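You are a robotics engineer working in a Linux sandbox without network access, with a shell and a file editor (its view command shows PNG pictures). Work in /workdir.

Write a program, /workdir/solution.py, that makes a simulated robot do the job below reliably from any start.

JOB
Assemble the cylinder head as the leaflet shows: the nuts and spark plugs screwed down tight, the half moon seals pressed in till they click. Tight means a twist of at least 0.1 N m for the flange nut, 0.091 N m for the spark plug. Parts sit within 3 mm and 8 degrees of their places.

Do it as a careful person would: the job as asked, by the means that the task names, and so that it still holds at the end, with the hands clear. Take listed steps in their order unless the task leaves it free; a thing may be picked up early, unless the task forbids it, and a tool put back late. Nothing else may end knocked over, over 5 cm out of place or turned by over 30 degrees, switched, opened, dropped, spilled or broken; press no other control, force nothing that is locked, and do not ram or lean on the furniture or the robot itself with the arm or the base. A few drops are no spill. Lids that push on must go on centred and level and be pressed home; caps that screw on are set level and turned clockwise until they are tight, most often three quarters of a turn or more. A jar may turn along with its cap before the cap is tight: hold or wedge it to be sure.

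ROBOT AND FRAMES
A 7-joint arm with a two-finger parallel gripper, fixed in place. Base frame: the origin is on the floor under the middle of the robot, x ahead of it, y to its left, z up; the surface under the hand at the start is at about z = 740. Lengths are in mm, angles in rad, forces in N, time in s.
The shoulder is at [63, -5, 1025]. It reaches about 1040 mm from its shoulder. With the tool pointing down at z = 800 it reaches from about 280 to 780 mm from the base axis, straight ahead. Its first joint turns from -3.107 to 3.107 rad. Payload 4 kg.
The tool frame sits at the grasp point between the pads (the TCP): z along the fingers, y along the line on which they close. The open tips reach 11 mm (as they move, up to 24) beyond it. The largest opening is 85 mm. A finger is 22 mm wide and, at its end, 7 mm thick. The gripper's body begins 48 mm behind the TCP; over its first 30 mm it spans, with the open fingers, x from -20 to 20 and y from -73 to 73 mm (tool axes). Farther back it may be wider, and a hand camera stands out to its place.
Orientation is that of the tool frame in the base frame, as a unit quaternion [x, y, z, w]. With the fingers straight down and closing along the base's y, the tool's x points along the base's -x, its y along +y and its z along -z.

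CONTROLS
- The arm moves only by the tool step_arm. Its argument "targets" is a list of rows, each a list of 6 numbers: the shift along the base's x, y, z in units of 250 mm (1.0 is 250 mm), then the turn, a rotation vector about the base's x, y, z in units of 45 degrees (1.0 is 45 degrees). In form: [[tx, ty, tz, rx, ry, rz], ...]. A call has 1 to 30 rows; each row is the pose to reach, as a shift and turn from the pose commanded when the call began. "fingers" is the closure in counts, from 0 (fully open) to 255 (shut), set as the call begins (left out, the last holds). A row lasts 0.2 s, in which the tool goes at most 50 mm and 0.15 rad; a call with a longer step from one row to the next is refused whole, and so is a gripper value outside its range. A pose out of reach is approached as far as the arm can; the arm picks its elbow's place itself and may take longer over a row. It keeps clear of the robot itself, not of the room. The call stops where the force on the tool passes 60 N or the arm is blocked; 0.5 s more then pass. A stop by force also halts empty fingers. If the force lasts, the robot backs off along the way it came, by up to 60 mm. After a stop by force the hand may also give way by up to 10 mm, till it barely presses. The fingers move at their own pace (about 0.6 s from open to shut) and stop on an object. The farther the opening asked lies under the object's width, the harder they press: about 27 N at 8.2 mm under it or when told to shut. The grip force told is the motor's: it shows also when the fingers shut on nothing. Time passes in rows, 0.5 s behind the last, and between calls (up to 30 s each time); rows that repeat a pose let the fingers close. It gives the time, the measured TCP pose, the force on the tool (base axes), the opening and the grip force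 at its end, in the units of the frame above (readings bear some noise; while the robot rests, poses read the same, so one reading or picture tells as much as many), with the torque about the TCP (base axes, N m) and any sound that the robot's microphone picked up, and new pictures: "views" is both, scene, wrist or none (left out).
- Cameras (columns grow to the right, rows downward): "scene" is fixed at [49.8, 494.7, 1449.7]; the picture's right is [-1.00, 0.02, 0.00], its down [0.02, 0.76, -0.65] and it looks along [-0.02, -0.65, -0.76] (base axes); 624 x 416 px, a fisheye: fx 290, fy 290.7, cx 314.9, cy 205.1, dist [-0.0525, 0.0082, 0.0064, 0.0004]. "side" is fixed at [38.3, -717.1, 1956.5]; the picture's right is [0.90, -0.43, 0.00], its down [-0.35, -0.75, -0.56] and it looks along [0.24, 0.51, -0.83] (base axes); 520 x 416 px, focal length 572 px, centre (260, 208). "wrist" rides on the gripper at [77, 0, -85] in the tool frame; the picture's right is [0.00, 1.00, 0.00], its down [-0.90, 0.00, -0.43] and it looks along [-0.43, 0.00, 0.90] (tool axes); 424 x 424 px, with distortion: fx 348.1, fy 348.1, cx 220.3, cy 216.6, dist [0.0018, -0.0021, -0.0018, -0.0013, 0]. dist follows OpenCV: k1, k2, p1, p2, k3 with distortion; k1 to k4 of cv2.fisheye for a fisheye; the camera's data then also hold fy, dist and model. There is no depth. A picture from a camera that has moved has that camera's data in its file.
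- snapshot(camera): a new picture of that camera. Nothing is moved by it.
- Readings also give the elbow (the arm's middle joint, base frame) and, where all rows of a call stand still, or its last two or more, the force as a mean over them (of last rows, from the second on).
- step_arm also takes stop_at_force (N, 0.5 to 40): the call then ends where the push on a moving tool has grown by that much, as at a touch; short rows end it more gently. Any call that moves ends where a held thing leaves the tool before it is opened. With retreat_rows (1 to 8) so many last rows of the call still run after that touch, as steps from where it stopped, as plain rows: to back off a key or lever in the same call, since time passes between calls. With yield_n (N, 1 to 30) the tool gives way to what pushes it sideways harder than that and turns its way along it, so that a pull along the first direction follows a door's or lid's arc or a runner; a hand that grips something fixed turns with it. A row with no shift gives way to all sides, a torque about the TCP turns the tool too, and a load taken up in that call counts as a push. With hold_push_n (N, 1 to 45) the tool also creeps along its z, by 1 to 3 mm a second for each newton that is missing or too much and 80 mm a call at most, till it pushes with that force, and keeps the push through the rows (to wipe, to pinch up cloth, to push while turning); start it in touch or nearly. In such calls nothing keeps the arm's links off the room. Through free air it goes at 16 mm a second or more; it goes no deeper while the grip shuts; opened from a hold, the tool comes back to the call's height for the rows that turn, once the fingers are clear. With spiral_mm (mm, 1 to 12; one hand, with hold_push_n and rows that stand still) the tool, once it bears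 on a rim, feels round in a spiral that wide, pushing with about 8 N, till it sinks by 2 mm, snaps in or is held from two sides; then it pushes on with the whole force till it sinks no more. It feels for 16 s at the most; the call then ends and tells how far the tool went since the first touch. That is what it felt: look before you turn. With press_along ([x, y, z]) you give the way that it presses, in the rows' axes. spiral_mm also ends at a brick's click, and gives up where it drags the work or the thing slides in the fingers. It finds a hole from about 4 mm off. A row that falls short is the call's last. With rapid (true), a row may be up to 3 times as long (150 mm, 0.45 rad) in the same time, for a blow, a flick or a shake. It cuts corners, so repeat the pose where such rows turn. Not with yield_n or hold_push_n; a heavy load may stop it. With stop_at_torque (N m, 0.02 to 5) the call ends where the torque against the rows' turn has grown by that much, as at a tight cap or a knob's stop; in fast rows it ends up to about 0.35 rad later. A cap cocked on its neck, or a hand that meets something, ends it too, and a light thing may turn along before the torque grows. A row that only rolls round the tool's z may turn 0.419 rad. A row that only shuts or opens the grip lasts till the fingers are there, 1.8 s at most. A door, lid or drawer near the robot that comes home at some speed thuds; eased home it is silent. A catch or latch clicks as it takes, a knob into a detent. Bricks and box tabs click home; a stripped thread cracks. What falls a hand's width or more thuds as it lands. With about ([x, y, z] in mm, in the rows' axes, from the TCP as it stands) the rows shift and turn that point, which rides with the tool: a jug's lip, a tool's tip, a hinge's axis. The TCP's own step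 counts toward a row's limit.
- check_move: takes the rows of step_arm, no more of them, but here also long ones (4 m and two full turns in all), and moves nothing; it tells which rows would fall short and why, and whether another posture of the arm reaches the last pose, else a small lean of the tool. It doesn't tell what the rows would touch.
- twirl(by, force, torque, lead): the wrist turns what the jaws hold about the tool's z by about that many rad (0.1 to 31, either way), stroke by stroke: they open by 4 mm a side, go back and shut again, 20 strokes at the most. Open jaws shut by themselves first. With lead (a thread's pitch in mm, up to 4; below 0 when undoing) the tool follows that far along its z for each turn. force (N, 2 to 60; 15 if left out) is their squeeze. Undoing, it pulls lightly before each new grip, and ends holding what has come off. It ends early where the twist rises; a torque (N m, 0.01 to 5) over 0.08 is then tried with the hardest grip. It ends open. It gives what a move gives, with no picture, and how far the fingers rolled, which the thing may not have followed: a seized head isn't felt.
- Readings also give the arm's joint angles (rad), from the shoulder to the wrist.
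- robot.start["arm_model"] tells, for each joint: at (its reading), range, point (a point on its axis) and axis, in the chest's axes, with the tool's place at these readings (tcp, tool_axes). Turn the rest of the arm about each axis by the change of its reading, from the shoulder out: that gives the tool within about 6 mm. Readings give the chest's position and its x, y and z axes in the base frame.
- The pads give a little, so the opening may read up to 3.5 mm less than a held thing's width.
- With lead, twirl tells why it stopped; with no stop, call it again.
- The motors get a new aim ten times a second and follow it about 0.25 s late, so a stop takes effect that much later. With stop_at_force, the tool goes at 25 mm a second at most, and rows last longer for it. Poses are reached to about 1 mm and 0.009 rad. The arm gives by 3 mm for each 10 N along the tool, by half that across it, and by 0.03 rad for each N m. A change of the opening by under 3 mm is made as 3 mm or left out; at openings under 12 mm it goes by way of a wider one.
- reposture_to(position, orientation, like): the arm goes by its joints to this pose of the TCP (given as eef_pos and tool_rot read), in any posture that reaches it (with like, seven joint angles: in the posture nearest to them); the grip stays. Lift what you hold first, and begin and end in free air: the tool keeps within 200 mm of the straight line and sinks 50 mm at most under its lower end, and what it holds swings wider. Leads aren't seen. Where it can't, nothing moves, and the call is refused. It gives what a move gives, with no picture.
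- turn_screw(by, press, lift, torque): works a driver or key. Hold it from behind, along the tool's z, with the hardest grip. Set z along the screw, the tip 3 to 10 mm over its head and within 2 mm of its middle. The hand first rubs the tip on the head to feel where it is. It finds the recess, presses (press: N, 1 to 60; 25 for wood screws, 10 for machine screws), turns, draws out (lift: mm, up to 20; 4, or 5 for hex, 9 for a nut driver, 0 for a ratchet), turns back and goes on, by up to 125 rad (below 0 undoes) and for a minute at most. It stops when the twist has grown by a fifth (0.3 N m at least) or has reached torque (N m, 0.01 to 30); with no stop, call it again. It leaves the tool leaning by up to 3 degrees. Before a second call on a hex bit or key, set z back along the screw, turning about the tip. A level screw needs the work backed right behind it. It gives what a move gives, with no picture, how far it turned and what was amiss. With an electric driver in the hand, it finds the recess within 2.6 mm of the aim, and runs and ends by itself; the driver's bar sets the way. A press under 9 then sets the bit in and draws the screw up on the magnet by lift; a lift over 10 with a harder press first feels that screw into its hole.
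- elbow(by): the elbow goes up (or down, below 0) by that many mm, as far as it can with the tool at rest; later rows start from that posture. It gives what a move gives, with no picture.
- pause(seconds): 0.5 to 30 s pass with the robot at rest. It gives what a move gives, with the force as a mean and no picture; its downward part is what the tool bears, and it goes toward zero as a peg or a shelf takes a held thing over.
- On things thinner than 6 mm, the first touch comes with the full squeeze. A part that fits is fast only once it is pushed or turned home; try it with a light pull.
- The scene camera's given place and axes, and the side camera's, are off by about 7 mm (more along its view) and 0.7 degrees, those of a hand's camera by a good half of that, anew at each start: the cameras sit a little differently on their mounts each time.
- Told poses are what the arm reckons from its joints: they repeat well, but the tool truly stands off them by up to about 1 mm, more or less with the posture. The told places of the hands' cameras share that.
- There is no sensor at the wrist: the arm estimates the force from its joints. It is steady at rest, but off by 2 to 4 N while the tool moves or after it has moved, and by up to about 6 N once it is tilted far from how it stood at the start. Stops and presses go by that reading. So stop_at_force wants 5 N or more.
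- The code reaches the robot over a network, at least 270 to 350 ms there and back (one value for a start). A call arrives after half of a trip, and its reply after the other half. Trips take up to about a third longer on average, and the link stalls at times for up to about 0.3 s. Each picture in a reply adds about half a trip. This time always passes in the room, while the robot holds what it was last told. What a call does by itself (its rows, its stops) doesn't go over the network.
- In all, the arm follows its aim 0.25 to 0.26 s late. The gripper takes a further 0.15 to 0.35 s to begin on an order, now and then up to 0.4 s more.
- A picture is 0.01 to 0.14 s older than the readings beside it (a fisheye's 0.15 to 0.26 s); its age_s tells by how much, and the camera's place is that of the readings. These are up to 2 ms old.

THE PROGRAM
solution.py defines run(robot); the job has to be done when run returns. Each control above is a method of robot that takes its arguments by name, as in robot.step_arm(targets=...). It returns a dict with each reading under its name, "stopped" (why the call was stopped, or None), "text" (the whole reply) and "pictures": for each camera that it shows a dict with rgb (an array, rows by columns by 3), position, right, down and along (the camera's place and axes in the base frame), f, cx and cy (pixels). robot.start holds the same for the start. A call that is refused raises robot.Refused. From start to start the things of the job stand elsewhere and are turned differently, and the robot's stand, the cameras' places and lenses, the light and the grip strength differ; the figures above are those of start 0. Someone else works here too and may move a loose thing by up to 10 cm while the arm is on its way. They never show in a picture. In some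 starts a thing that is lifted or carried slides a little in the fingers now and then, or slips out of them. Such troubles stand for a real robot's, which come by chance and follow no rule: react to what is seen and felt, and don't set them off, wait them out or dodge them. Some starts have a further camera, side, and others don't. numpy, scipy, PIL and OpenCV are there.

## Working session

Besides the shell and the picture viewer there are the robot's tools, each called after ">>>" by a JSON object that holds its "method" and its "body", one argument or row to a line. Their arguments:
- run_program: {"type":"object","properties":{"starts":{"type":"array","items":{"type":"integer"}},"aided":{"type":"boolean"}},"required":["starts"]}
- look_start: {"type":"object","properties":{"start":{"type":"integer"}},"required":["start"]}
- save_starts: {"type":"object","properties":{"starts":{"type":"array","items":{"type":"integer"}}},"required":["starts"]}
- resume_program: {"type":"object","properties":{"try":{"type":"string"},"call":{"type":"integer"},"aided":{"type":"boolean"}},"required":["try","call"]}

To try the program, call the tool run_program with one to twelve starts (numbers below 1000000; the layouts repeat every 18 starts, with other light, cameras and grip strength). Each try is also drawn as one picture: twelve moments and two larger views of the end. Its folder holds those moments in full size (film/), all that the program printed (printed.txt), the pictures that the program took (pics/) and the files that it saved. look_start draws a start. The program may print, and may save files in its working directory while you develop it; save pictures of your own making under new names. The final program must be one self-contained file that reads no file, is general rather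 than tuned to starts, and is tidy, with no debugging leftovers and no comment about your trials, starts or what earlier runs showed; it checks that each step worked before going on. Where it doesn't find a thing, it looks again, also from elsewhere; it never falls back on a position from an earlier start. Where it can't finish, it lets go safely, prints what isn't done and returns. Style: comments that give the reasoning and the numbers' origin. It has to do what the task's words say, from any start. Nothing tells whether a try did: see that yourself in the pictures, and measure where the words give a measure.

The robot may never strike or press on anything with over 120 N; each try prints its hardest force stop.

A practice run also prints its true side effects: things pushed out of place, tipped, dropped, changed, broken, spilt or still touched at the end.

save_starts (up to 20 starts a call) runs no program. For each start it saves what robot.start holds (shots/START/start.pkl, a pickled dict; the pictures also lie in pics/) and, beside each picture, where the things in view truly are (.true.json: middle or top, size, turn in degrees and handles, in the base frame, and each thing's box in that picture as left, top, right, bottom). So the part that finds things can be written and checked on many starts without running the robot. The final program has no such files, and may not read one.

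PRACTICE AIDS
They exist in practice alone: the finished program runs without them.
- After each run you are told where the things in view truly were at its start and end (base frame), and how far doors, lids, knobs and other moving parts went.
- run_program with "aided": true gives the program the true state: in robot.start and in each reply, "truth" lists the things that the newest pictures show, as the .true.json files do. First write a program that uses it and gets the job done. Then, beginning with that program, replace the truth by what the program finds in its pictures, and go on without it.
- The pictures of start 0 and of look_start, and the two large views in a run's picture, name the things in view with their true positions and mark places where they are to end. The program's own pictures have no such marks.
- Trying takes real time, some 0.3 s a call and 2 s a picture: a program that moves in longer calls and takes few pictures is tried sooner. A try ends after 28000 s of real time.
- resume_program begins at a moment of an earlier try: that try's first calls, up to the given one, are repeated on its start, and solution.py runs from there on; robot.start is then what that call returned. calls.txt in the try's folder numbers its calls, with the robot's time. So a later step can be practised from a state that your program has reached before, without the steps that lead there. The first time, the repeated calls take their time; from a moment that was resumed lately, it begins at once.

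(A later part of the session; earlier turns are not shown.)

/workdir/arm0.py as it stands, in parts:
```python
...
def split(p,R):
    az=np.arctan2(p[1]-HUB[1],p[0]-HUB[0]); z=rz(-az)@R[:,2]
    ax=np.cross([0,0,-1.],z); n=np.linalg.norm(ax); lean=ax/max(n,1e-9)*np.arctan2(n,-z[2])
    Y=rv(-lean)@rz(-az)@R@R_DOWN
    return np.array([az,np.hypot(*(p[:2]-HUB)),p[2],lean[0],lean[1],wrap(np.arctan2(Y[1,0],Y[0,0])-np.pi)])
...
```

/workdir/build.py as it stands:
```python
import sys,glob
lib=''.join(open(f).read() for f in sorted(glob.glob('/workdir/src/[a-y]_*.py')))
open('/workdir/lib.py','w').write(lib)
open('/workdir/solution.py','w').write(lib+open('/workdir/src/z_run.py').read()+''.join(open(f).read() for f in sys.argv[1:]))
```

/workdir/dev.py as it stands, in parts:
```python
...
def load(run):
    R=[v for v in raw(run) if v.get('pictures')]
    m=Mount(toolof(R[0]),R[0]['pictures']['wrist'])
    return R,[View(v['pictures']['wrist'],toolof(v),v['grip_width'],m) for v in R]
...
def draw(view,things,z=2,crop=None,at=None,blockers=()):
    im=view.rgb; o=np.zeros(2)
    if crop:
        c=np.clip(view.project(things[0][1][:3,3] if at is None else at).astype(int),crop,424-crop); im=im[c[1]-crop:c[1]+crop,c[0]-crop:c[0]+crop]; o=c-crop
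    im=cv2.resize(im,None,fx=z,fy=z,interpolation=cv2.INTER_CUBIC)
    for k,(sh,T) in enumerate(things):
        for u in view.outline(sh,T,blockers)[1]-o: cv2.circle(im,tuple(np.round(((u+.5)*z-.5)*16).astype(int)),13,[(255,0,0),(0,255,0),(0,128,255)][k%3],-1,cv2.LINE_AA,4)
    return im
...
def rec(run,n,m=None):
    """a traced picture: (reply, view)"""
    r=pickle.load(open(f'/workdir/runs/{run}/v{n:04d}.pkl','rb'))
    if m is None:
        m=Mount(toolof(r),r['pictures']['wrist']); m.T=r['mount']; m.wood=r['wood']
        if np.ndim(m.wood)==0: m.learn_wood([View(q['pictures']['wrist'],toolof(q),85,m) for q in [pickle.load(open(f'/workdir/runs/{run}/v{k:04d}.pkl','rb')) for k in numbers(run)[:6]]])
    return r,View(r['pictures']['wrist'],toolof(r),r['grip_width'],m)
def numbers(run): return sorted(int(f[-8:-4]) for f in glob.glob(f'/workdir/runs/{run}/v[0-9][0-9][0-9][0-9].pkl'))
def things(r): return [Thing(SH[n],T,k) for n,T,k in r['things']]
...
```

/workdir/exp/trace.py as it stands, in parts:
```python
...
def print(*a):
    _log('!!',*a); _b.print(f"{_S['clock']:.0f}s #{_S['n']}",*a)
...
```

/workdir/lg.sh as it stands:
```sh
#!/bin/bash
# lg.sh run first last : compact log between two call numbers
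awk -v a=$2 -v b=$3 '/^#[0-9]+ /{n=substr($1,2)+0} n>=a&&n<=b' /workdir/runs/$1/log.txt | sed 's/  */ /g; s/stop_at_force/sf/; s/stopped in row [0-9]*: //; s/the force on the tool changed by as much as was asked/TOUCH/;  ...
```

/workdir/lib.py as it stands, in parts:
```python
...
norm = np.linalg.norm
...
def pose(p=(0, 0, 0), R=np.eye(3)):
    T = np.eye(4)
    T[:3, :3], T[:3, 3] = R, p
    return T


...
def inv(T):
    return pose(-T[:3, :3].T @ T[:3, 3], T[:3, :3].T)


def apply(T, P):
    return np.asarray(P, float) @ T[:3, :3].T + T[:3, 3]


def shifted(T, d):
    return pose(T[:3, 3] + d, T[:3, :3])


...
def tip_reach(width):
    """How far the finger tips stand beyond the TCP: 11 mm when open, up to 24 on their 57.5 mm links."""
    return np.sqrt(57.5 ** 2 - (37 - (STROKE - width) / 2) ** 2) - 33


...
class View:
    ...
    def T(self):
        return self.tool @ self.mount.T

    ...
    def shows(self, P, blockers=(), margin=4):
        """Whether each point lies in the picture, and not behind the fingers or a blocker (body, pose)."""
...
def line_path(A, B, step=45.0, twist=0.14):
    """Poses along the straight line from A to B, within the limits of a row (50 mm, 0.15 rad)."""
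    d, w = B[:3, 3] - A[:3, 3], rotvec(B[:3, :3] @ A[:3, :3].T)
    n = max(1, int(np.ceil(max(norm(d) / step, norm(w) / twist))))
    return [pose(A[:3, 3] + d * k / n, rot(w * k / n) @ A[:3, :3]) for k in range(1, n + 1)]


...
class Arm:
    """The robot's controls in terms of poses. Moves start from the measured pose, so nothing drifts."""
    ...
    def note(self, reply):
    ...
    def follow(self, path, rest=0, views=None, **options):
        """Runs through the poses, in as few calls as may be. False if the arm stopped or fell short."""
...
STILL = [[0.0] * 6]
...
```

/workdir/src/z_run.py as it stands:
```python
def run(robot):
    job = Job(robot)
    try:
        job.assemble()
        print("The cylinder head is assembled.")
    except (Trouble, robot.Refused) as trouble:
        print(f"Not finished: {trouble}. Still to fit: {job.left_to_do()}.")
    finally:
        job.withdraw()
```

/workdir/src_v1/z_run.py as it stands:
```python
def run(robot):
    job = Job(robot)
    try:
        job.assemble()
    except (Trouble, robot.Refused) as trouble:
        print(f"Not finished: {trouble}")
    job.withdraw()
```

```bash
cd /workdir && sed 's/  */ /g' runs/014_start4/log.txt | grep -A26 "survey (" | cut -c1-170; ./lg.sh 014_start4 108 128 200
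```

```text
 survey (44.0s cpu): [-0.7 1.9 0.8 -0.3 0.4 -0.7] 
 cylinder head [ 389.9 -373.5 740.1 -0. 0. 64.6] m1.00 TRUE d=[20.1 -8.5 62.9] yaw 64.0 tilt 0 
 leaflet [ 506. -511.4 739.8 -0. -0. -136.1] m0.73 
 plugs' board [ 605.8 -167.5 739.9 -0. 0. -140.7] m0.69 
 tappet [804.1 135.3 761.1 -0.9 1.7 -0.3] m0.38 TRUE d=[-204.1 -281.3 -0.1] yaw -71.0 tilt 0 
 bearing cap [ -34. -603.5 753.8 -0.3 -10.9 33.4] m0.57 TRUE d=[ 1. -0.5 -4.8] yaw -147.0 tilt 0 
 bearing cap [ 131.3 -409.2 747.2 178.8 87.2 -20. ] m0.63 TRUE d=[-0.3 2.2 1.8] yaw 161.0 tilt 90 
 tappet [ 596.2 -212.3 758.7 1.4 2. -3. ] m0.46 TRUE d=[-1.2 0.3 2.3] yaw -141.0 tilt 0 
 tappet [ 601.7 -147.2 760.6 -0.6 -0.3 7.3] m0.43 TRUE d=[-1.7 1.2 0.4] yaw -71.0 tilt 0 
 tappet [ 554.8 -162.1 759.6 0.1 0.6 21.3] m0.50 TRUE d=[0.2 1.1 1.4] yaw -141.0 tilt 0 
 tappet [ 647.1 -195.1 760.8 3.2 4.5 1.2] m0.44 TRUE d=[-0.1 2.1 0.2] yaw 86.0 tilt 0 
 half moon seal [460.6 -81. 745.4 11. 0.2 41.8] m0.50 TRUE d=[-2.6 2. 3.6] yaw -139.0 tilt 0 
 spark plug [565.3 -59.7 783.2 0.7 -0.4 11.4] m0.53 TRUE d=[-3.3 0.7 -1.2] yaw -141.0 tilt 0 
 spark plug [998.8 -34.7 746.8 85.3 2.1 130.7] m0.48 TRUE d=[-436.8 -24.3 35.2] yaw -141.0 tilt 0 
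 half moon seal [ 750.3 -195.2 756.4 37. 4.1 154.6] m0.53 TRUE d=[-0.3 2.2 -6.4] yaw 153.0 tilt 35 
 spark plug [ 509.6 -105.8 785.8 -0.1 0.1 23.5] m0.45 TRUE d=[-1.6 2.8 -3.8] yaw -141.0 tilt 0 
 flange nut [ 127.7 -609.9 746.1 -176.6 3.2 7.1] m0.51 TRUE d=[1.3 2.9 7.9] yaw -30.0 tilt 0 
 flange nut [ 39.7 -710.1 743.7 7.4 -9.2 31.6] m0.43 TRUE d=[0.3 1.1 1.3] yaw 69.0 tilt 0 
 flange nut [ 257.7 -688.8 746.4 -176.6 1.6 22.5] m0.65 TRUE d=[-0.7 1.8 7.6] yaw -1.0 tilt 0 
 flange nut [ 245.9 -789.4 745.9 178.5 4.1 51.1] m0.58 TRUE d=[-0.9 -0.6 -0.9] yaw 83.0 tilt 0 
#16 86s go<look<find 20 {'fingers': 0} [261.1 -64.8 93.6] F [-1.5 2.9 2.2] w 85.2 PIC
#17 91s go<look<find 21 {'fingers': 0} [268. -55.5 94.1] F [-0.3 2.6 2.4] w 85.2 PIC
 scan (6.7s cpu):
 review (8.6s cpu): was tappet [ 554.8 -162.1 759.6 0.1 0.6 21.3] m0.50 TRUE d=[0.2 1.1 1.4] yaw -141.0 tilt 0 
 now tappet [ 554.9 -161. 761. -0. 0. 20.7] m0.45 TRUE d=[ 0.1 -0. -0. ] yaw -141.0 tilt 0
 direct (0.0s cpu): (array([ 0. , 0. , 26.9, 180. , 0. , -45. ]), 38)
#18 105s go<reach_for<pick 20 {'fingers': 141} [263. -58.4 70.2] F [-1.8 2.6 2.2] w 38.4 PIC
#108 396s go<reach_for<pick 22 {'fingers': 22} [292.5 -126.6 67.7] F [-1.1 0.9 2.5] w 78.0 
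#109 398s go<reach_for<pick 5 {'fingers': 22} [290.7 -127.3 60.3] F [0.9 3. 3.1] w 78.0 PIC
 fit reach_for bearing cap n1 d=[-1.4 0.9 -0.5 0.1 0.1 0.6] m0.62 seen160
#110 400s reach_for<pick 10 {'sf': 8} [291. -126.8 14.8] F [-0.3 2.9 3.6] w 78.0 
#111 402s jaws<pick 1 {'fingers': 88} [290.9 -126.7 11.9] F [0.1 2.6 3.9] w 68.0 PIC
 in_hand: [0.6 0.3 1.2 0.1 0.2 -0.2] m0.66 TRUE d=[-0.1 -0. -0.] yaw 74.0 tilt 0
#112 403s pick 3 [290.5 -127.4 41.5] F [-1.2 3.1 -1.1] w 68.0 
#113 409s go<carry_to<set_in 21 [-74.4 0.2 147.] F [-2.3 2.7 0.8] w 68.0 PIC
 in_hand: [0.9 0.5 0.9 0.1 -0.3 -0.3] m0.72 TRUE d=[-0.7 -0.6 0.1] yaw 64.0 tilt 0
 fit fit_head cylinder head n1 d=[-1.3 2.3 -0.2 -0. -0. -0.] m0.58 seen304
#114 412s go<look<measure_head 9 [-91.8 -24.6 236.7] F [0.6 2.2 2.4] w 68.0 PIC
#115 415s go<look<measure_head 13 [-31.5 -30. 228.1] F [-0.3 0.9 1.7] w 68.0 PIC
 fit fit_head cylinder head n2 d=[-0.2 0.5 -0.1 -0. -0. 0.] m0.59 seen741
 measure_head: [388.4 -372.2 739.9 -0. -0. 64.6] TRUE d=[0.4 0.3 0.6] yaw 64.0 tilt 0
#116 420s go<carry_to<set_in 20 [-74.6 -0. 147.8] F [0.3 3.3 0.9] w 68.0 PIC
 in_hand: [0.9 0.5 0.9 0.1 -0.5 -0.3] m0.70 TRUE d=[-0.4 -0.3 0.3] yaw 64.0 tilt 1
 fit fit_head cylinder head n1 d=[-1.5 1.8 -0.1 -0. -0. -0.] m0.56 seen313
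#117 422s set_in 2 [-74.6 -0.4 134.9] F [-0.7 0.9 1.3] w 68.0 
#118 424s set_in 13 {'sf': 6} [-74.9 0.8 126.2] F [0.5 2.6 0.] w 68.0 TOUCH
#119 432s set_in 3 {'hold_push_n': 10, 'spiral_mm': 3, 'press_along': [0, 0, -1]} [-74.2 1.9 102.] F [-0.1 1.1 2.5] w 68.0 mean force: [-2.14, 1.27, 8.06] the tool went since the first touch: [-0.7, 1
#120 434s jaws<release<fasten 1 {'fingers': 22} [-74.1 2. 105.2] F [0.4 1.9 2.1] w 78.4
#121 435s release<fasten 4 [-74.3 2.5 150.7] F [-1.2 1.4 1.8] w 78.4 
#122 438s go<look<measure_head 9 [-91. -24.8 241.9] F [-0.1 1.4 1.5] w 85.2 PIC
#123 442s go<look<measure_head 13 [-30.5 -29.9 233.5] F [-2.4 2.1 0.6] w 85.2 PIC
 fit fit_head cylinder head n2 d=[0.2 0. -0.2 -0. -0. -0.] m0.62 seen736
 measure_head: [388.5 -372.1 739.8 -0. -0. 64.6] TRUE d=[0.3 0.1 0.7] yaw 64.0 tilt 0
 examine: bearing cap [0.2 0.7 0. 0.2 -0.4 0.1] TRUE d=[-1.3 0.8 0.2] yaw 64.0 tilt 0
#124 446s go<look<find 14 [283.3 -271.7 110.2] F [-1.4 1.2 2.3] w 85.2 PIC
#125 450s go<look<find 17 [256.7 -261.2 102.5] F [0.9 2.4 3.1] w 85.2 PIC
 review: was bearing cap [763. -236.2 758.1 -9.8 85.5 -127.2] m0.50 TRUE d=[-408. -202.8 88.9] yaw 64.0 tilt 0 
 now None
#126 457s go<look<search_near 7 [173.6 -241.9 200.8] F [-2.7 2.2 3.6] w 85.2 PIC
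#127 461s go<look<search_near 17 [287.7 -296. 232.7] F [0.7 2.3 4.9] w 85.2 PIC
 scan: half moon seal [880.6 170.2 757.5 24.5 85.8 128.1] m0.51 TRUE d=[-130.6 -363.2 -7.5] yaw 153.0 tilt 35 tappet [694.7 8.9 755.2 82.5 -0.2 85.8] m0.50 TRUE d=[-260.7 -287.9 57.8] yaw -172.0 tilt 
 seek: None
#128 466s look_from_above<portray<search_head 10 [109.8 -30.6 251.] F [-0.6 3.1 1.5] w 85.2 PIC
```

```bash
cd /workdir && ./lg.sh 014_start1 160 176 200;  ./lg.sh 014_start1 190 222 200 | grep -v "^#"
```

```text
#160 664s go<look<find 17 [441.9 -209.2 73.5] F [-1.4 -0.7 -1.] w 85.3 PIC
#161 669s go<look<find 21 [410.6 -195.9 112.5] F [-0.6 0.8 0.4] w 85.3 PIC
 review: was flange nut [510.3 -664.9 742.8 -3. -1.2 15.5] m0.42 TRUE d=[-5.3 1.9 2.2] yaw -143.0 tilt 0 
 now flange nut [504.8 -664.4 745.5 0. 0. 6.6] m0.46 TRUE d=[0.2 1.4 -0.5] yaw -143.0 tilt 0
 direct: None
 restaging: (array([-7.3, -0. , 22.6, -166. , -7.9, -61.]), 26, np.float64(1.1289597568812422), array([0.9 , -0.28, 29.28]))
#162 675s go<reach_for<pick 20 {'fingers': 177} [450.2 -215.1 49.6] F [-1.4 0.9 -0.4] w 26.5 PIC
 fit reach_for flange nut n1 d=[0.6 -0.5 -0. 0.2 0.1 -6.7] m0.26 seen105
#163 678s reach_for<pick 9 {'sf': 8} [462.9 -210.4 6.8] F [-1.8 0.8 -0.9] w 26.5 
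#164 679s jaws<pick 1 {'fingers': 252} [462.8 -211.1 6.9] F [-1.8 1.1 -1.1] w 12.7 PIC
 in_hand: [-2.5 -0.7 2. -0.2 -2.6 0.1] m0.67 TRUE d=[-0.8 0.6 0.5] yaw -143.0 tilt 1
#165 681s pick 3 [462.7 -211.2 36.] F [-1.5 0.8 -1.] w 12.7 
 putting_down: [435.8 -333.2 770.1 -180. -16. -101.4]
#166 687s go<put_down 24 [124.8 -179.1 32.2] F [-1.6 0.7 -1.4] w 12.7 
#167 690s put_down 9 {'sf': 7} [124.7 -178.6 6.5] F [-1.2 0.2 0.4] w 12.7 TOUCH
#168 691s jaws<release<put_down 1 {'fingers': 177} [124.7 -178.5 6.9] F [-1.5 0.4 -0.] w 25.9
#169 693s release<put_down 4 [113.6 -172.3 50.4] F [-1.6 -0.1 -1.9] w 25.9 
#170 696s go<look<find 8 [120.3 -177.3 77.2] F [-1.6 0.9 -0.8] w 84.8 PIC
#171 700s go<look<find 17 [119.7 -171.1 76.2] F [-1.8 1.2 -0.9] w 84.8 PIC
 review: was flange nut [436.1 -331.9 745.1 -0.1 -0.2 -41.4] m2.00 TRUE d=[-0.1 -0.1 -0.1] yaw 169.0 tilt 0 
 now flange nut [437.3 -331. 745.5 0. 0. -42.3] m0.65 TRUE d=[-1.3 -1. -0.5] yaw 169.0 tilt 0
 direct: (array([0. , 0. , 22.5, 180. , 0. , -0.]), 26)
#172 703s go<reach_for<pick 3 {'fingers': 177} [117.2 -173.3 49.7] F [-1.2 1.1 0.9] w 25.9 PIC
 fit reach_for flange nut n1 d=[-0.4 0.5 -0.1 0. 0.3 0.3] m0.69 seen126
#173 706s reach_for<pick 9 {'sf': 8} [117.2 -173.3 3.9] F [-1.6 0.2 1.9] w 25.9 
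#174 707s jaws<pick 1 {'fingers': 252} [117.3 -173.1 3.9] F [-1.5 0.2 2.3] w 12.7 PIC
 in_hand: [-0.1 -0.6 -0.1 -0.2 0.1 0.1] m0.78 TRUE d=[-0.4 -0.1 0.5] yaw 168.0 tilt 0
#175 709s pick 3 [117.3 -173.1 34.4] F [-2.2 1. -0.6] w 12.7 
#176 713s go<carry_to<set_in 18 [-75. 24.9 147.7] F [-1.2 0.4 0.4] w 12.7 PIC
 in_hand: [-0.3 -0.9 -0. -0.2 -0.6 0.2] m0.66 TRUE d=[-0.2 -0.7 0.6] yaw -162.0 tilt 0
 fit fit_head cylinder head n1 d=[-1.5 -0. 0.1 0. 0. 0.] m0.61 seen159
 putting_down: [438.6 -334.3 768.3 180. -8. -41.4]
 review: was flange nut [436. -332.1 745.4 -0.1 0.1 18.3] m2.00 TRUE d=[-0. -0.9 -0.4] yaw 108.0 tilt 0 
 now flange nut [437.3 -332.3 745.5 0. -0. 17.5] m0.64 TRUE d=[-1.3 -0.7 -0.5] yaw 108.0 tilt 0
 direct: (array([0. , 0. , 22.5, 180. , 0. , -60.]), 26)
 fit reach_for flange nut n1 d=[0.2 0.7 -0.1 0.3 0.2 0.3] m0.69 seen125
 in_hand: [-0.2 -0.6 -0.2 -0.2 0.4 -0.1] m0.82 TRUE d=[-0.2 -0.7 0.5] yaw 108.0 tilt 1
 in_hand: [-0.4 -0.9 0.1 -0.1 -0.9 -0.] m0.77 TRUE d=[-0.5 -0.6 0.1] yaw 138.0 tilt 1
 fit fit_head cylinder head n1 d=[0. 1.2 -0.3 -0. 0. -0.] m0.55 seen179
 fit fit_head cylinder head n2 d=[-0.3 0.5 -0.3 -0. 0. -0.] m0.63 seen738
 measure_head: [565.5 -164.1 739.7 -0. 0. -71.8] TRUE d=[-1.2 -2.5 0.8] yaw -71.0 tilt 0
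 examine: flange nut [0.2 -0.4 0.3 -1.2 0.5 50.4] TRUE d=[-0.2 -1.8 0.8] yaw 128.0 tilt 0
 scan: bearing cap [445.8 439.6 755.7 13.8 9.1 -179.8] m0.39 TRUE d=[95.2 -534.6 91.3] yaw 109.0 tilt 0
 seek: None
```

```bash
cd /workdir && cat viz.py | head -30; cat > exp/t17.py <<'E'
import sys; sys.path.insert(0,'/workdir')
from dev import *
run='014_start1'
ims=[]
P=np.array([470,-601,747.])
for n in numbers(run):
    r,v=rec(run,n)
    if v.shows(np.array([P]),(),25)[0] and norm(v.T[:3,3]-P)<480:
        has=[ (t.T[:3,3].round(),round(t.merit,2)) for t in things(r) if norm(t.at-P)<20]
        print(n,r['tag'],round(norm(v.T[:3,3]-P)),has)
        ims.append(draw(v,[],4,40,P))
cv2.imwrite('tmp/a.png',np.vstack([np.hstack((ims+[ims[0]*0]*10)[i:i+5]) for i in (0,5)])[...,::-1])
E
python exp/t17.py
```

```text
from base import *
import pickle,glob
def views(run): return [pickle.load(open(f,'rb')) for f in sorted(glob.glob(f'runs/{run}/v*.pkl'))]
def sheet(ims,n,path,k=1,labels=None):
    ims=[cv2.resize(np.ascontiguousarray(i),None,fx=k,fy=k,interpolation=cv2.INTER_CUBIC) if k!=1 else np.ascontiguousarray(i).copy() for i in ims]
    h=max(i.shape[0] for i in ims); w=max(i.shape[1] for i in ims)
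    out=np.zeros((h*((len(ims)+n-1)//n),w*n,3),np.uint8)
    for j,i in enumerate(ims):
        if i.ndim==2: i=np.dstack([i]*3)
        if labels is not None: cv2.putText(i,str(labels[j]),(3,14),0,.5,(255,0,0),1,cv2.LINE_AA)
        out[j//n*h:j//n*h+i.shape[0],j%n*w:j%n*w+i.shape[1]]=i
    cv2.imwrite(path,out[...,::-1])
10 look_from_above<sweep<survey 452 []
69 go<look<find 419 [(array([ 474., -596.,  757.]), np.float64(0.33))]
108 go<look<find 237 [(array([ 474., -596.,  757.]), np.float64(0.33))]
109 go<look<find 202 [(array([ 474., -596.,  757.]), np.float64(0.33))]
110 go<reach_for<pick 151 [(array([ 474., -596.,  757.]), np.float64(0.33))]
112 jaws<pick<fetch 108 [(array([ 474., -596.,  757.]), np.float64(0.33))]
160 go<look<find 204 [(array([ 474., -596.,  757.]), np.float64(0.33))]
161 go<look<find 198 [(array([ 474., -596.,  757.]), np.float64(0.33))]
162 go<reach_for<pick 195 [(array([ 474., -596.,  757.]), np.float64(0.33))]
219 look_from_above<sweep<search_bench 403 [(array([ 474., -596.,  757.]), np.float64(0.33))]
220 look_from_above<sweep<search_bench 432 [(array([ 474., -596.,  757.]), np.float64(0.33))]
```

View /workdir/tmp/a.png

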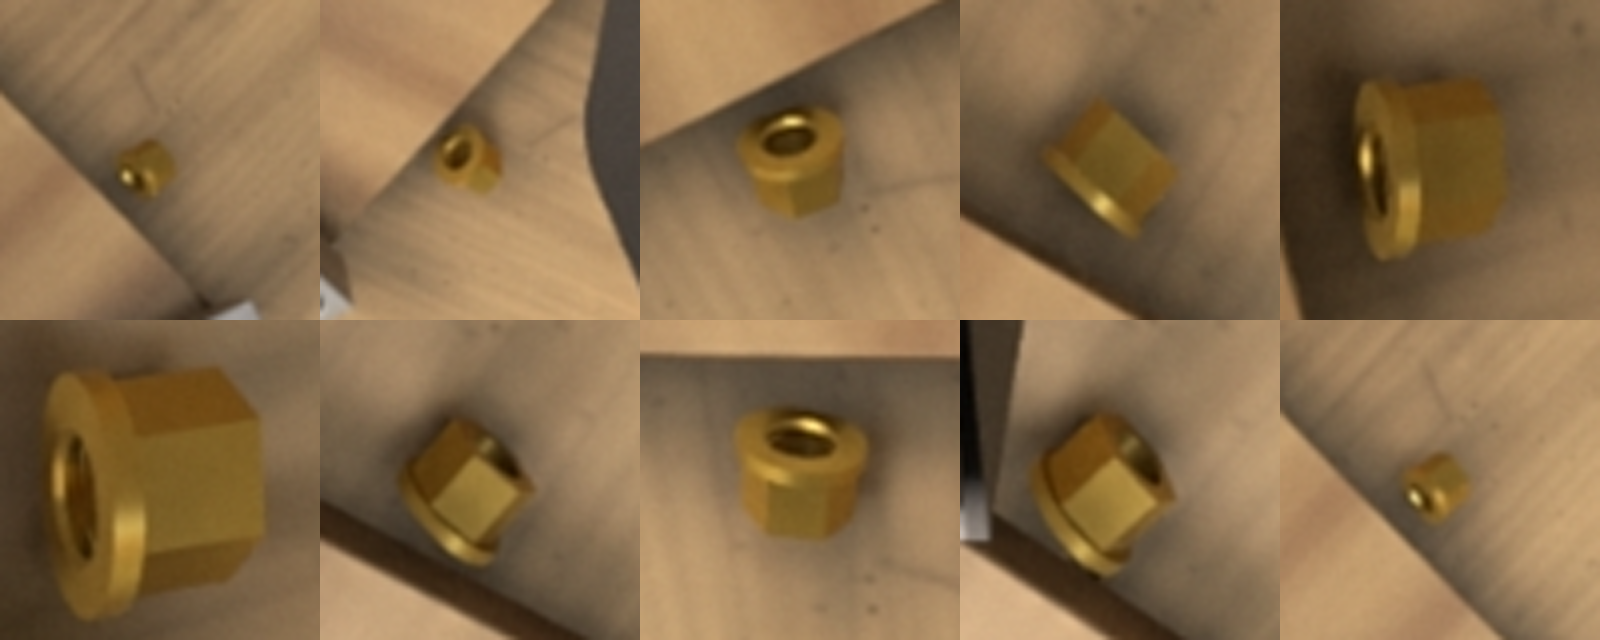

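View /workdir/runs/014_start4/film.png

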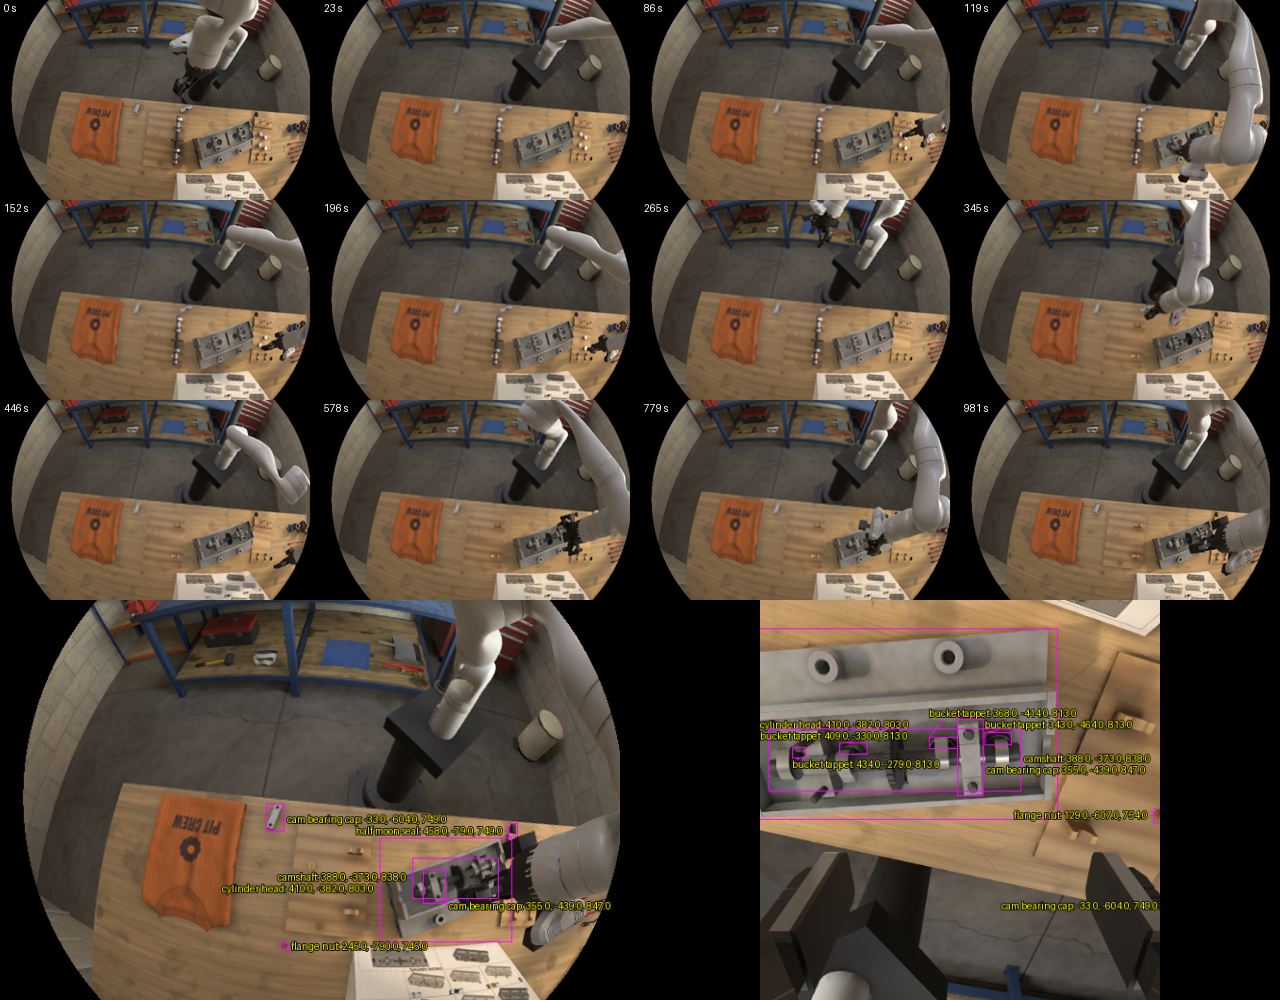

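```bash
cd /workdir && cat > exp/n1.py <<'E'

import pickle
np.set_printoptions(precision=2,suppress=True,linewidth=220)
def run(robot):
    arm=Arm(robot)
    r=pickle.load(open('/workdir/runs/014_start1/v0127.pkl','rb')); H=r['things'][0][1]
    def tip(): return apply(inv(H),arm.T[:3,3]+tip_reach(arm.width)*arm.T[:3,2])
    def rep(tag):
        q=arm.reply; ex=[l.split('; the commanded')[0][:150] for l in q['text'].split('\n') if l.split(':')[0] in('the tool went since the first touch','heard','stopped','mean force')]
        print(tag,tip().round(1),'F',(q['ft_force']@H[:3,:3]).round(1),'w',arm.width,*ex)
    rep('start'); R=arm.T[:3,:3]; print((inv(H)@arm.T)[:3,0])
    def at(dx,dy,z): return pose(apply(H,[-75+dx,-25+dy,z])-tip_reach(12.7)*R[:,2],R)
    for dx,dy in [(0,0),(1,0),(2,0),(3,0),(4,0),(-1,0),(-2,0),(-3,0),(1,-1),(1,-2),(1,-3),(1,-4),(1,1),(1,2),(1,3)]:
        arm.follow(line_path(arm.T,shifted(arm.T,Z*(at(0,0,134)[2,3]-arm.T[2,3])),10)+[at(dx,dy,134)],rest=1)
        arm.follow(line_path(at(dx,dy,134),at(dx,dy,123),2),stop_at_force=6)
        q=arm.reply; F=q['ft_force']@H[:3,:3]
        print(dx,dy,tip().round(1),F.round(1),'z0',round(tip()[2]+0.3*F[2],1),'S' if arm.stopped else '',arm.width)
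    arm.follow([at(0,0,140)])
E
python build.py exp/n1.py
```

```text
(no output)
```

>>> {"method": "resume_program", "body": {
  "try": "014_start1",
  "call": 127
}}

```text
start 1: the program ran to its end; ended at 468 s after 31 calls; force stops 0; side effects: cam nut is still touched; picture: runs/015_start1/film.png
truly, at the start (base frame, mm): cylinder head middle [542.0, -174.0, 803.0], turned -71.0 degrees; bucket tappet middle [534.0, 120.0, 761.0], turned -21.0 degrees; bucket tappet middle [515.0, 75.0, 761.0], turned -90.0 degrees; bucket tappet middle [580.0, 145.0, 761.0], turned -90.0 degrees; bucket tappet middle [580.0, 75.0, 761.0], turned -90.0 degrees; camshaft middle [550.0, -435.0, 781.0], turned 0.0 degrees; cam bearing cap middle [426.0, -555.0, 758.0], turned 161.0 degrees; cam bearing cap middle [693.0, -523.0, 756.0], turned -47.0 degrees; flange nut middle [590.0, -529.0, 754.0], turned 135.0 degrees; flange nut middle [386.0, -341.0, 745.0], turned -3.0 degrees; flange nut middle [470.0, -601.0, 747.0], turned -14.0 degrees; flange nut middle [505.0, -663.0, 745.0], turned -143.0 degrees; spark plug middle [440.0, 145.0, 782.0], turned -90.0 degrees; spark plug middle [440.0, 75.0, 782.0], turned -90.0 degrees; half moon seal middle [382.0, 57.0, 749.0], turned 11.0 degrees; half moon seal middle [634.0, 98.0, 758.0], turned 31.0 degrees
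truly, at the end (base frame, mm): cylinder head middle [542.0, -174.0, 803.0], turned -71.0 degrees; bucket tappet middle [598.0, -264.0, 813.0], turned -103.0 degrees; bucket tappet middle [532.0, -68.0, 813.0], turned 176.0 degrees; bucket tappet middle [550.0, -122.0, 813.0], turned -177.0 degrees; bucket tappet middle [580.0, -211.0, 813.0], turned -175.0 degrees; camshaft middle [565.0, -166.0, 838.0], turned 109.0 degrees; cam bearing cap middle [589.0, -237.0, 847.0], turned 109.0 degrees; cam bearing cap middle [541.0, -95.0, 847.0], turned 109.0 degrees; flange nut middle [590.0, -529.0, 754.0], turned 135.0 degrees; flange nut middle [520.0, -102.0, 880.0], turned 18.0 degrees; flange nut middle [470.0, -601.0, 747.0], turned -14.0 degrees; flange nut middle [505.0, -663.0, 745.0], turned -143.0 degrees; spark plug middle [440.0, 145.0, 782.0], turned -90.0 degrees; spark plug middle [440.0, 75.0, 782.0], turned -90.0 degrees; half moon seal middle [382.0, 57.0, 749.0], turned 11.0 degrees; half moon seal middle [634.0, 98.0, 758.0], turned 31.0 degrees
start [-74.6 -25.3 148.6] F [-1.1  0.2  0.2] w 12.7
[ 0.5   0.87 -0.  ]
0 0 [-75.4 -24.7 129.3] [-1.  -0.1  0.4] z0 129.4 S 12.7
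1 0 [-73.6 -26.7 128. ] [-0.2 -0.  -3.7] z0 126.9 S 12.7
2 0 [-73.3 -26.6 128.1] [-1.4 -0.9  0.3] z0 128.2 S 12.7
3 0 [-72.9 -25.5 128.2] [-2.1  0.7 -0.2] z0 128.1 S 12.7
4 0 [-72.6 -25.2 128.6] [-3.9  1.  -2. ] z0 128.0 S 12.7
-1 0 [-76.6 -25.7 130. ] [-0.8  1.3  1.1] z0 130.3 S 12.7
-2 0 [-77.  -24.5 130.2] [-2.5  0.2  1.5] z0 130.6 S 12.7
-3 0 [-77.5 -25.2 129.9] [-2.3  0.6  1.3] z0 130.3 S 12.7
1 -1 [-73.  -25.8 128.8] [-1.7  0.6  0.4] z0 128.9 S 12.7
1 -2 [-73.6 -26.6 129. ] [-2.   0.1  0.8] z0 129.2 S 12.7
1 -3 [-74.  -27.5 129.2] [-1.9  0.8  0.5] z0 129.3 S 12.7
1 -4 [-74.6 -28.7 129.3] [-2.3  0.2  0.9] z0 129.6 S 12.7
1 1 [-73.8 -24.5 130.8] [-1.8  0.1  1. ] z0 131.1 S 12.7
1 2 [-74.  -22.1 130.7] [-2.1 -0.2  0.5] z0 130.8 S 12.7
1 3 [-74.4 -22.3 131. ] [-1.9  0.1  0.4] z0 131.1 S 12.7
```

```bash
cd /workdir && cat > exp/n2.py <<'E'

import pickle
np.set_printoptions(precision=2,suppress=True,linewidth=220)
def run(robot):
    arm=Arm(robot)
    r=pickle.load(open('/workdir/runs/014_start1/v0127.pkl','rb')); H=r['things'][0][1]
    def tip(): return apply(inv(H),arm.T[:3,3]+tip_reach(arm.width)*arm.T[:3,2])
    def rep(tag):
        q=arm.reply; ex=[l.split('; the commanded')[0][:260] for l in q['text'].split('\n') if l.split(':')[0] in('the tool went since the first touch','heard','stopped')]
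        print(tag,round(q['clock']),tip().round(1),'F',(q['ft_force']@H[:3,:3]).round(1),'w',arm.width,*ex)
    R=arm.T[:3,:3]; L=[]
    for k in range(12):
        arm.note(robot.step_arm(targets=[[0,0,(20 if k%2==0 else -20)/250,0,0,0]]*2)); L.append(tip())
    print(np.array(L).T.round(1))
    def at(dx,dy,z): return pose(apply(H,[-75+dx,-25+dy,z])-tip_reach(12.7)*R[:,2],R)
    for dx,dy in [(1.8,-1.4),(0,0),(-1,0),(1,2),(5,-1),(1,-4.5)]:
        arm.follow(line_path(arm.T,shifted(arm.T,Z*(at(0,0,134)[2,3]-arm.T[2,3])),10)+[at(dx,dy,134)],rest=1)
        arm.follow(line_path(at(dx,dy,134),at(dx,dy,123),2),stop_at_force=6)
        q=arm.reply; print(dx,dy,round(q['clock']),tip().round(1))
        arm.note(robot.step_arm(targets=STILL*3,hold_push_n=8,spiral_mm=3,press_along=[0,0,-1])); rep('   spiral')
    arm.follow([at(0,0,140)])
E
python build.py exp/n2.py
```

```text
(no output)
```

>>> {"method": "resume_program", "body": {
  "try": "014_start1",
  "call": 127
}}

```text
start 1: the program ran to its end; ended at 513 s after 31 calls; force stops 0; side effects: cam nut is still touched; picture: runs/016_start1/film.png
truly, at the start (base frame, mm): cylinder head middle [542.0, -174.0, 803.0], turned -71.0 degrees; bucket tappet middle [534.0, 120.0, 761.0], turned -21.0 degrees; bucket tappet middle [515.0, 75.0, 761.0], turned -90.0 degrees; bucket tappet middle [580.0, 145.0, 761.0], turned -90.0 degrees; bucket tappet middle [580.0, 75.0, 761.0], turned -90.0 degrees; camshaft middle [550.0, -435.0, 781.0], turned 0.0 degrees; cam bearing cap middle [426.0, -555.0, 758.0], turned 161.0 degrees; cam bearing cap middle [693.0, -523.0, 756.0], turned -47.0 degrees; flange nut middle [590.0, -529.0, 754.0], turned 135.0 degrees; flange nut middle [386.0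, -341.0, 745.0], turned -3.0 degrees; flange nut middle [470.0, -601.0, 747.0], turned -14.0 degrees; flange nut middle [505.0, -663.0, 745.0], turned -143.0 degrees; spark plug middle [440.0, 145.0, 782.0], turned -90.0 degrees; spark plug middle [440.0, 75.0, 782.0], turned -90.0 degrees; half moon seal middle [382.0, 57.0, 749.0], turned 11.0 degrees; half moon seal middle [634.0, 98.0, 758.0], turned 31.0 degrees
truly, at the end (base frame, mm): cylinder head middle [542.0, -174.0, 803.0], turned -71.0 degrees; bucket tappet middle [598.0, -263.0, 813.0], turned -103.0 degrees; bucket tappet middle [531.0, -69.0, 813.0], turned 176.0 degrees; bucket tappet middle [549.0, -122.0, 813.0], turned -177.0 degrees; bucket tappet middle [580.0, -211.0, 813.0], turned -175.0 degrees; camshaft middle [564.0, -166.0, 838.0], turned 109.0 degrees; cam bearing cap middle [589.0, -238.0, 847.0], turned 109.0 degrees; cam bearing cap middle [540.0, -95.0, 847.0], turned 109.0 degrees; flange nut middle [590.0, -529.0, 754.0], turned 135.0 degrees; flange nut middle [519.0, -101.0, 883.0], turned 18.0 degrees; flange nut middle [470.0, -601.0, 747.0], turned -14.0 degrees; flange nut middle [505.0, -663.0, 745.0], turned -143.0 degrees; spark plug middle [440.0, 145.0, 782.0], turned -90.0 degrees; spark plug middle [440.0, 75.0, 782.0], turned -90.0 degrees; half moon seal middle [382.0, 57.0, 749.0], turned 11.0 degrees; half moon seal middle [634.0, 98.0, 758.0], turned 31.0 degrees
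[[-74.7 -74.4 -74.6 -74.5 -74.5 -74.3 -74.6 -74.7 -74.6 -74.5 -74.8 -74.6]
 [-25.1 -25.3 -25.4 -25.2 -25.2 -25.3 -25.5 -25.5 -25.4 -25.1 -25.7 -25.6]
 [168.1 148.2 168.9 148.3 168.  148.3 168.3 148.4 168.5 147.6 168.3 148.5]]
1.8 -1.4 435 [-73.5 -26.7 128.1]
   spiral 442 [-73.5 -26.6 127.9] F [-0.9  1.2  0.3] w 12.7 the tool went since the first touch: [-0.4, 0.2, -0.2]
0 0 446 [-75.4 -25.2 129.3]
   spiral 457 [-73.  -25.5 127.2] F [-1.8  0.6  1.3] w 12.7 the tool went since the first touch: [-0.6, -2.1, -1.8]
-1 0 460 [-75.1 -24.9 128.9]
   spiral 471 [-73.  -25.2 127.3] F [-2.3  1.8  0.7] w 12.7 the tool went since the first touch: [-0.2, -2.1, -1.5]
1 2 474 [-75.  -22.7 128.7]
   spiral 485 [-72.9 -26.1 126.7] F [-2.8  3.   0.9] w 12.7 the tool went since the first touch: [-3.1, -2.9, -1.9]
5 -1 489 [-70.7 -26.9 128.2]
   spiral 500 [-73.3 -27.3 126.4] F [-1.7  1.6  1. ] w 12.7 the tool went since the first touch: [-2.6, 2.4, -1.8]
1 -4.5 503 [-73.6 -28.2 128.4]
   spiral 512 [-73.7 -27.9 126. ] F [-1.2  0.9 -0. ] w 12.7 the tool went since the first touch: [0.3, 0.2, -0.4]
```

```bash
cd /workdir && ./lg.sh 014_start6 196 214 200; ./lg.sh 014_start6 39 47 200;  ./lg.sh 014_start6 58 76 200
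```

```text
#196 848s reach_for<pick 9 {'sf': 8} [270.8 -93.4 13.2] F [-3.3 0. 1.] w 25.9 
#197 849s jaws<pick 1 {'fingers': 252} [270.8 -93.4 13.] F [-3.7 0.2 0.5] w 13.2 PIC
 in_hand: [-0. 0.1 -0. 0. -0.8 -0.] m0.29 TRUE d=[-0.6 -0.7 0.5] yaw -54.0 tilt 3
#198 851s pick 3 [271.3 -92.8 43.2] F [-3.2 1.1 0.3] w 13.2 
#199 856s go<carry_to<set_in 21 [-75.8 24.3 148.5] F [-1.6 1.4 1.1] w 13.2 PIC
 in_hand: [0. -0.1 7.6 -0. -1.1 -0.1] m0.36 TRUE d=[-0. -1. 0.1] yaw -74.0 tilt 3
 fit fit_head cylinder head n1 d=[-0.1 -1.5 0.2 -0. -0. 0.1] m0.60 seen148
#200 858s set_in 2 [-75.1 24.7 144.1] F [-1.8 0.6 0.8] w 13.2 
#201 859s set_in 4 {'sf': 6} [-75. 24.7 133.3] F [-0.9 -0.6 0.3] w 13.2 
#202 930s screw_down<fasten twirl {'by': 31.0, 'lead': 1.25, 'torque': 0.15000000000000002} [-74.5 24.8 129.] F [-2. 0.5 -0.7] w 21.3 mean force: [-1.18, 1.79, -0.85] fingers rolled: 15.359 strokes: 6
#203 932s screw_down<fasten 5 {'sf': 6} [-74.9 24.1 120.3] F [-2. 0.9 1.6] w 21.3 
#204 1003s screw_down<fasten twirl {'by': 17.86175631017887, 'lead': 1.25, 'torque': 0.15000000000000002} [-74.5 24.8 120.1] F [-2.2 1.8 0.] w 21.3 mean force: [-0.21, 2.8, -0.01] fingers rolled: 15.7
#205 1004s screw_down<fasten 3 [-75. 24.7 164.8] F [-3. 0.8 -0.7] w 21.3 
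#206 1009s go<look<measure_head 21 [-89.1 22.4 220.2] F [-1.5 0.8 0.4] w 85.3 
#207 1014s go<look<measure_head 19 [-101.2 20.9 256.9] F [-0.4 1.7 -0.5] w 85.3 PIC
#208 1018s go<look<measure_head 17 [-65.8 50.1 256.4] F [-3. -0.3 1.] w 85.3 PIC
 fit fit_head cylinder head n2 d=[0.8 0.2 0.3 -0. -0. 0.] m0.59 seen738
 measure_head: [504.3 337.9 740.3 -0. -0. -44.6] TRUE d=[-1.8 -0.2 0.2] yaw -45.0 tilt 0
 examine: flange nut [-0.2 0.3 4.5 -0.6 1.1 16.2] TRUE d=[-0.5 -0.4 2.2] yaw -55.0 tilt 0
!! The flange nut is not home yet.
#209 1021s go<reach_for<screw_down 3 {'fingers': 177} [-75.5 24.9 169.6] F [-0.5 1.2 2.5] w 25.7 PIC
 fit reach_for flange nut n1 d=[-0.1 -0.5 -0.1 0.1 0.4 1.6] m0.56 seen124
#210 1024s reach_for<screw_down<fasten 10 {'sf': 8} [-74.2 24.8 123.8] F [-1.8 0.7 2.4] w 25.7 
#211 1076s screw_down<fasten twirl {'by': 31.0, 'lead': 1.25, 'torque': 0.125} [-75.5 25. 122.2] F [-3. 1.1 0.] w 20.0 mean force: [-1.5, 2.85, -0.06] fingers rolled: 9.268 strokes: 6 stopped: the twi
#212 1078s screw_down<fasten 3 [-75.3 24.9 167.3] F [-3.4 1. -0.2] w 20.0 
#213 1080s go<look<measure_head 3 [-65.8 49.3 256.7] F [-2.8 0.2 0.9] w 85.3 PIC
#214 1084s go<look<measure_head 17 [-100.9 21. 257.1] F [-2.3 0.9 1.] w 85.3 PIC
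 fit fit_head cylinder head n2 d=[0. 0. 0.3 -0. -0. 0.] m0.58 seen746
 measure_head: [504.3 337.9 740.3 -0. -0. -44.6] TRUE d=[-1.8 -0.2 0.2] yaw -45.0 tilt 0
 examine: flange nut [-0.2 0.4 3.4 -0.4 1.1 9.6] TRUE d=[-0.5 -0.4 0.2] yaw 117.0 tilt 0
#39 163s look_from_above<portray<search_head 15 [-67.9 -26. 258.2] F [-2.5 0.5 -0.4] w 85.3 PIC
#40 166s look_from_above<portray<search_head 6 [82. 49.2 241.7] F [-2.5 0.9 0.2] w 85.3 PIC
#41 169s look_from_above<portray<search_head 14 [105.1 -37.6 250.6] F [-1.6 0.8 1.2] w 85.3 PIC
 seek: None
 mark_change: tappet [427. 366.3 844. 0. 0. 0.] m0.28 TRUE d=[4. 44.7 -31.] yaw -102.0 tilt 0
#42 177s go<look<find 13 [-69.9 -29.7 176.7] F [-0.9 1.1 1.5] w 85.3 PIC
#43 181s go<look<find 13 [-91.6 -25.5 175.6] F [-1.3 -0.2 -0.5] w 85.3 PIC
 puzzle_out: [427.04 366.29 844.] tappet [431.4 379.3 837.3 -102.5 39.9 -54.6] m0.39 TRUE d=[-0.4 31.7 -24.3] yaw -102.0 tilt 0
 review: was tappet [427. 366.3 844. 0. 0. 0.] m1.28 TRUE d=[4. 44.7 -31.] yaw -102.0 tilt 0 
 now tappet [431.4 379.3 837.3 -102.5 39.9 -54.6] m0.39 TRUE d=[-0.4 31.7 -24.3] yaw -102.0 tilt 0
 direct: None
 restaging: None
!! Trying again: a tappet lies where the hand can't get at it.
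#44 202s recover 2 [-97.8 -23.7 204.5] F [-1.5 1.2 0.1] w 85.3 
#45 205s go<look<find 12 [-367.5 -14.6 96.7] F [-4.1 -1. 2.] w 85.3 PIC
#46 209s go<look<find 17 [-360.1 -9.2 96.8] F [-2.6 1.4 -0.4] w 85.3 PIC
 review: was tappet [235.5 582.7 763.2 0.2 -0.6 13.9] m0.58 TRUE d=[1.5 0.3 -2.2] yaw -45.0 tilt 0 
 now tappet [236.2 583.8 761. 0. 0. -3.1] m0.44 TRUE d=[0.8 -0.8 -0.] yaw -45.0 tilt 0
 direct: (array([0. , 0. , 26.9, 180. , 0. , 75.]), 38)
#47 213s go<reach_for<pick 3 {'fingers': 141} [-362.5 -13. 69.2] F [-2.1 0.1 1.7] w 38.1 PIC
 fit reach_for tappet n1 d=[0.3 -2.6 0.1 -0.3 0.1 -0.8] m0.62 seen88
#58 245s go<look<find 10 [-314.9 -9.4 96.3] F [-2.3 1.4 2.3] w 85.3 PIC
#59 250s go<look<find 17 [-307.1 -4.2 95.8] F [-2.5 0.8 -0.1] w 85.3 PIC
 review: was tappet [277.7 549.2 763.2 1.1 -0.2 15.9] m0.52 TRUE d=[0.3 -1.2 -2.2] yaw 56.0 tilt 0 
 now tappet [277.7 548.3 761. 0. -0. 1.6] m0.47 TRUE d=[0.3 -0.3 -0.] yaw 56.0 tilt 0
 direct: (array([-0. , -0. , 26.9, 180. , 0. , 60.]), 38)
#60 254s go<reach_for<pick 2 {'fingers': 141} [-308.1 -8.8 69.9] F [-2. 0.6 1.1] w 38.3 PIC
 fit reach_for tappet n1 d=[-0.8 -2.1 -0.1 -0.1 -0.1 -4.2] m0.59 seen88
#61 256s reach_for<pick 9 {'sf': 8} [-308.9 -9.5 24.1] F [-3.1 1.3 -0.1] w 38.3 
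#62 258s jaws<pick 1 {'fingers': 207} [-308.9 -9.5 23.1] F [-3.4 1. 0.6] w 27.5 PIC
 in_hand: [-0.1 0.5 -2.6 0.2 1.6 0.] m0.56 TRUE d=[0.7 -0.4 -0.] yaw 56.0 tilt 0
#63 260s pick 3 [-308.9 -9.7 53.6] F [-1.1 0.4 0.4] w 27.5 
#64 265s go<carry_to<set_in 22 [47.1 0.2 158.3] F [-2.5 0.9 1.5] w 27.5 PIC
 in_hand: [-0.1 0.7 -2.9 0.4 0.7 0.] m0.51 TRUE d=[0.8 0. -0.1] yaw -50.0 tilt 1
 fit fit_head cylinder head n1 d=[-1.4 -2.4 0.2 -0. -0. 0.] m0.63 seen316
#65 268s go<look<measure_head 11 [56.5 25.4 195.7] F [-3.1 1. -0.5] w 27.5 PIC
#66 272s go<look<measure_head 13 [0.4 15.1 187.4] F [-1.4 0.4 0.4] w 27.5 PIC
 fit fit_head cylinder head n2 d=[0.2 -1.1 0.9 -0. 0. 0.] m0.55 seen788
 measure_head: [503. 337. 740.9 -0. 0. -44.7] TRUE d=[-0.5 0.7 -0.4] yaw -45.0 tilt 0
#67 278s go<carry_to<set_in 23 [47.6 -0.2 159.7] F [-2. 1.9 1.] w 27.5 PIC
 in_hand: [-0.1 0.7 -2.8 0.3 0.7 0.] m0.51 TRUE d=[0.3 -0.5 0.2] yaw -50.0 tilt 1
 fit fit_head cylinder head n1 d=[-2.4 -1.1 0.2 -0. 0. 0.] m0.63 seen319
#68 281s go<look<measure_head 11 [57. 24.9 195.] F [-1.8 0.9 0.] w 27.5 PIC
#69 285s go<look<measure_head 13 [0.3 15.9 187.7] F [-1.9 1.1 0.6] w 27.5 PIC
 fit fit_head cylinder head n2 d=[0.2 -0.2 1. -0. 0. -0.] m0.56 seen789
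 measure_head: [503. 336.7 741. -0. 0. -44.7] TRUE d=[-0.5 1. -0.5] yaw -45.0 tilt 0
#70 290s go<carry_to<set_in 23 [47.4 0.2 158.8] F [-2.5 0.1 -2.] w 27.5 PIC
 in_hand: [-0.1 0.7 -2.8 0.4 0.7 0.] m0.51 TRUE d=[0.2 -0.6 0.1] yaw -50.0 tilt 0
 fit fit_head cylinder head n1 d=[-2.6 -1.2 0.2 -0. 0. 0.] m0.61 seen319
#71 294s go<look<measure_head 11 [56.7 24.2 195.5] F [-0.9 -1.1 -1.5] w 27.5 PIC
#72 298s go<look<measure_head 13 [-0. 15.8 187.6] F [-1.8 0.5 -0.9] w 27.5 PIC
 fit fit_head cylinder head n2 d=[-0.3 -0. 0.9 -0. 0. 0.] m0.56 seen787
 measure_head: [502.8 336.9 740.9 -0. 0. -44.7] TRUE d=[-0.3 0.8 -0.4] yaw -45.0 tilt 0
!! Trying again: the cylinder head could not be measured.
#73 299s recover 3 [0.3 15.3 218.1] F [-3.5 0.1 -0.1] w 27.5 
 putting_down: [436.1 148. 778.8 180. 0. 21.5]
#74 304s go<put_down<recover 20 [85.3 -181.5 38.7] F [-0.3 1.1 -0.4] w 27.5 
#75 307s put_down<recover 9 {'sf': 7} [86. -180.6 14.] F [-2.5 1.4 0.4] w 27.5 TOUCH
#76 308s jaws<release<put_down 1 {'fingers': 141} [86.1 -180.5 15.] F [-2.2 1.6 0.] w 38.3
```

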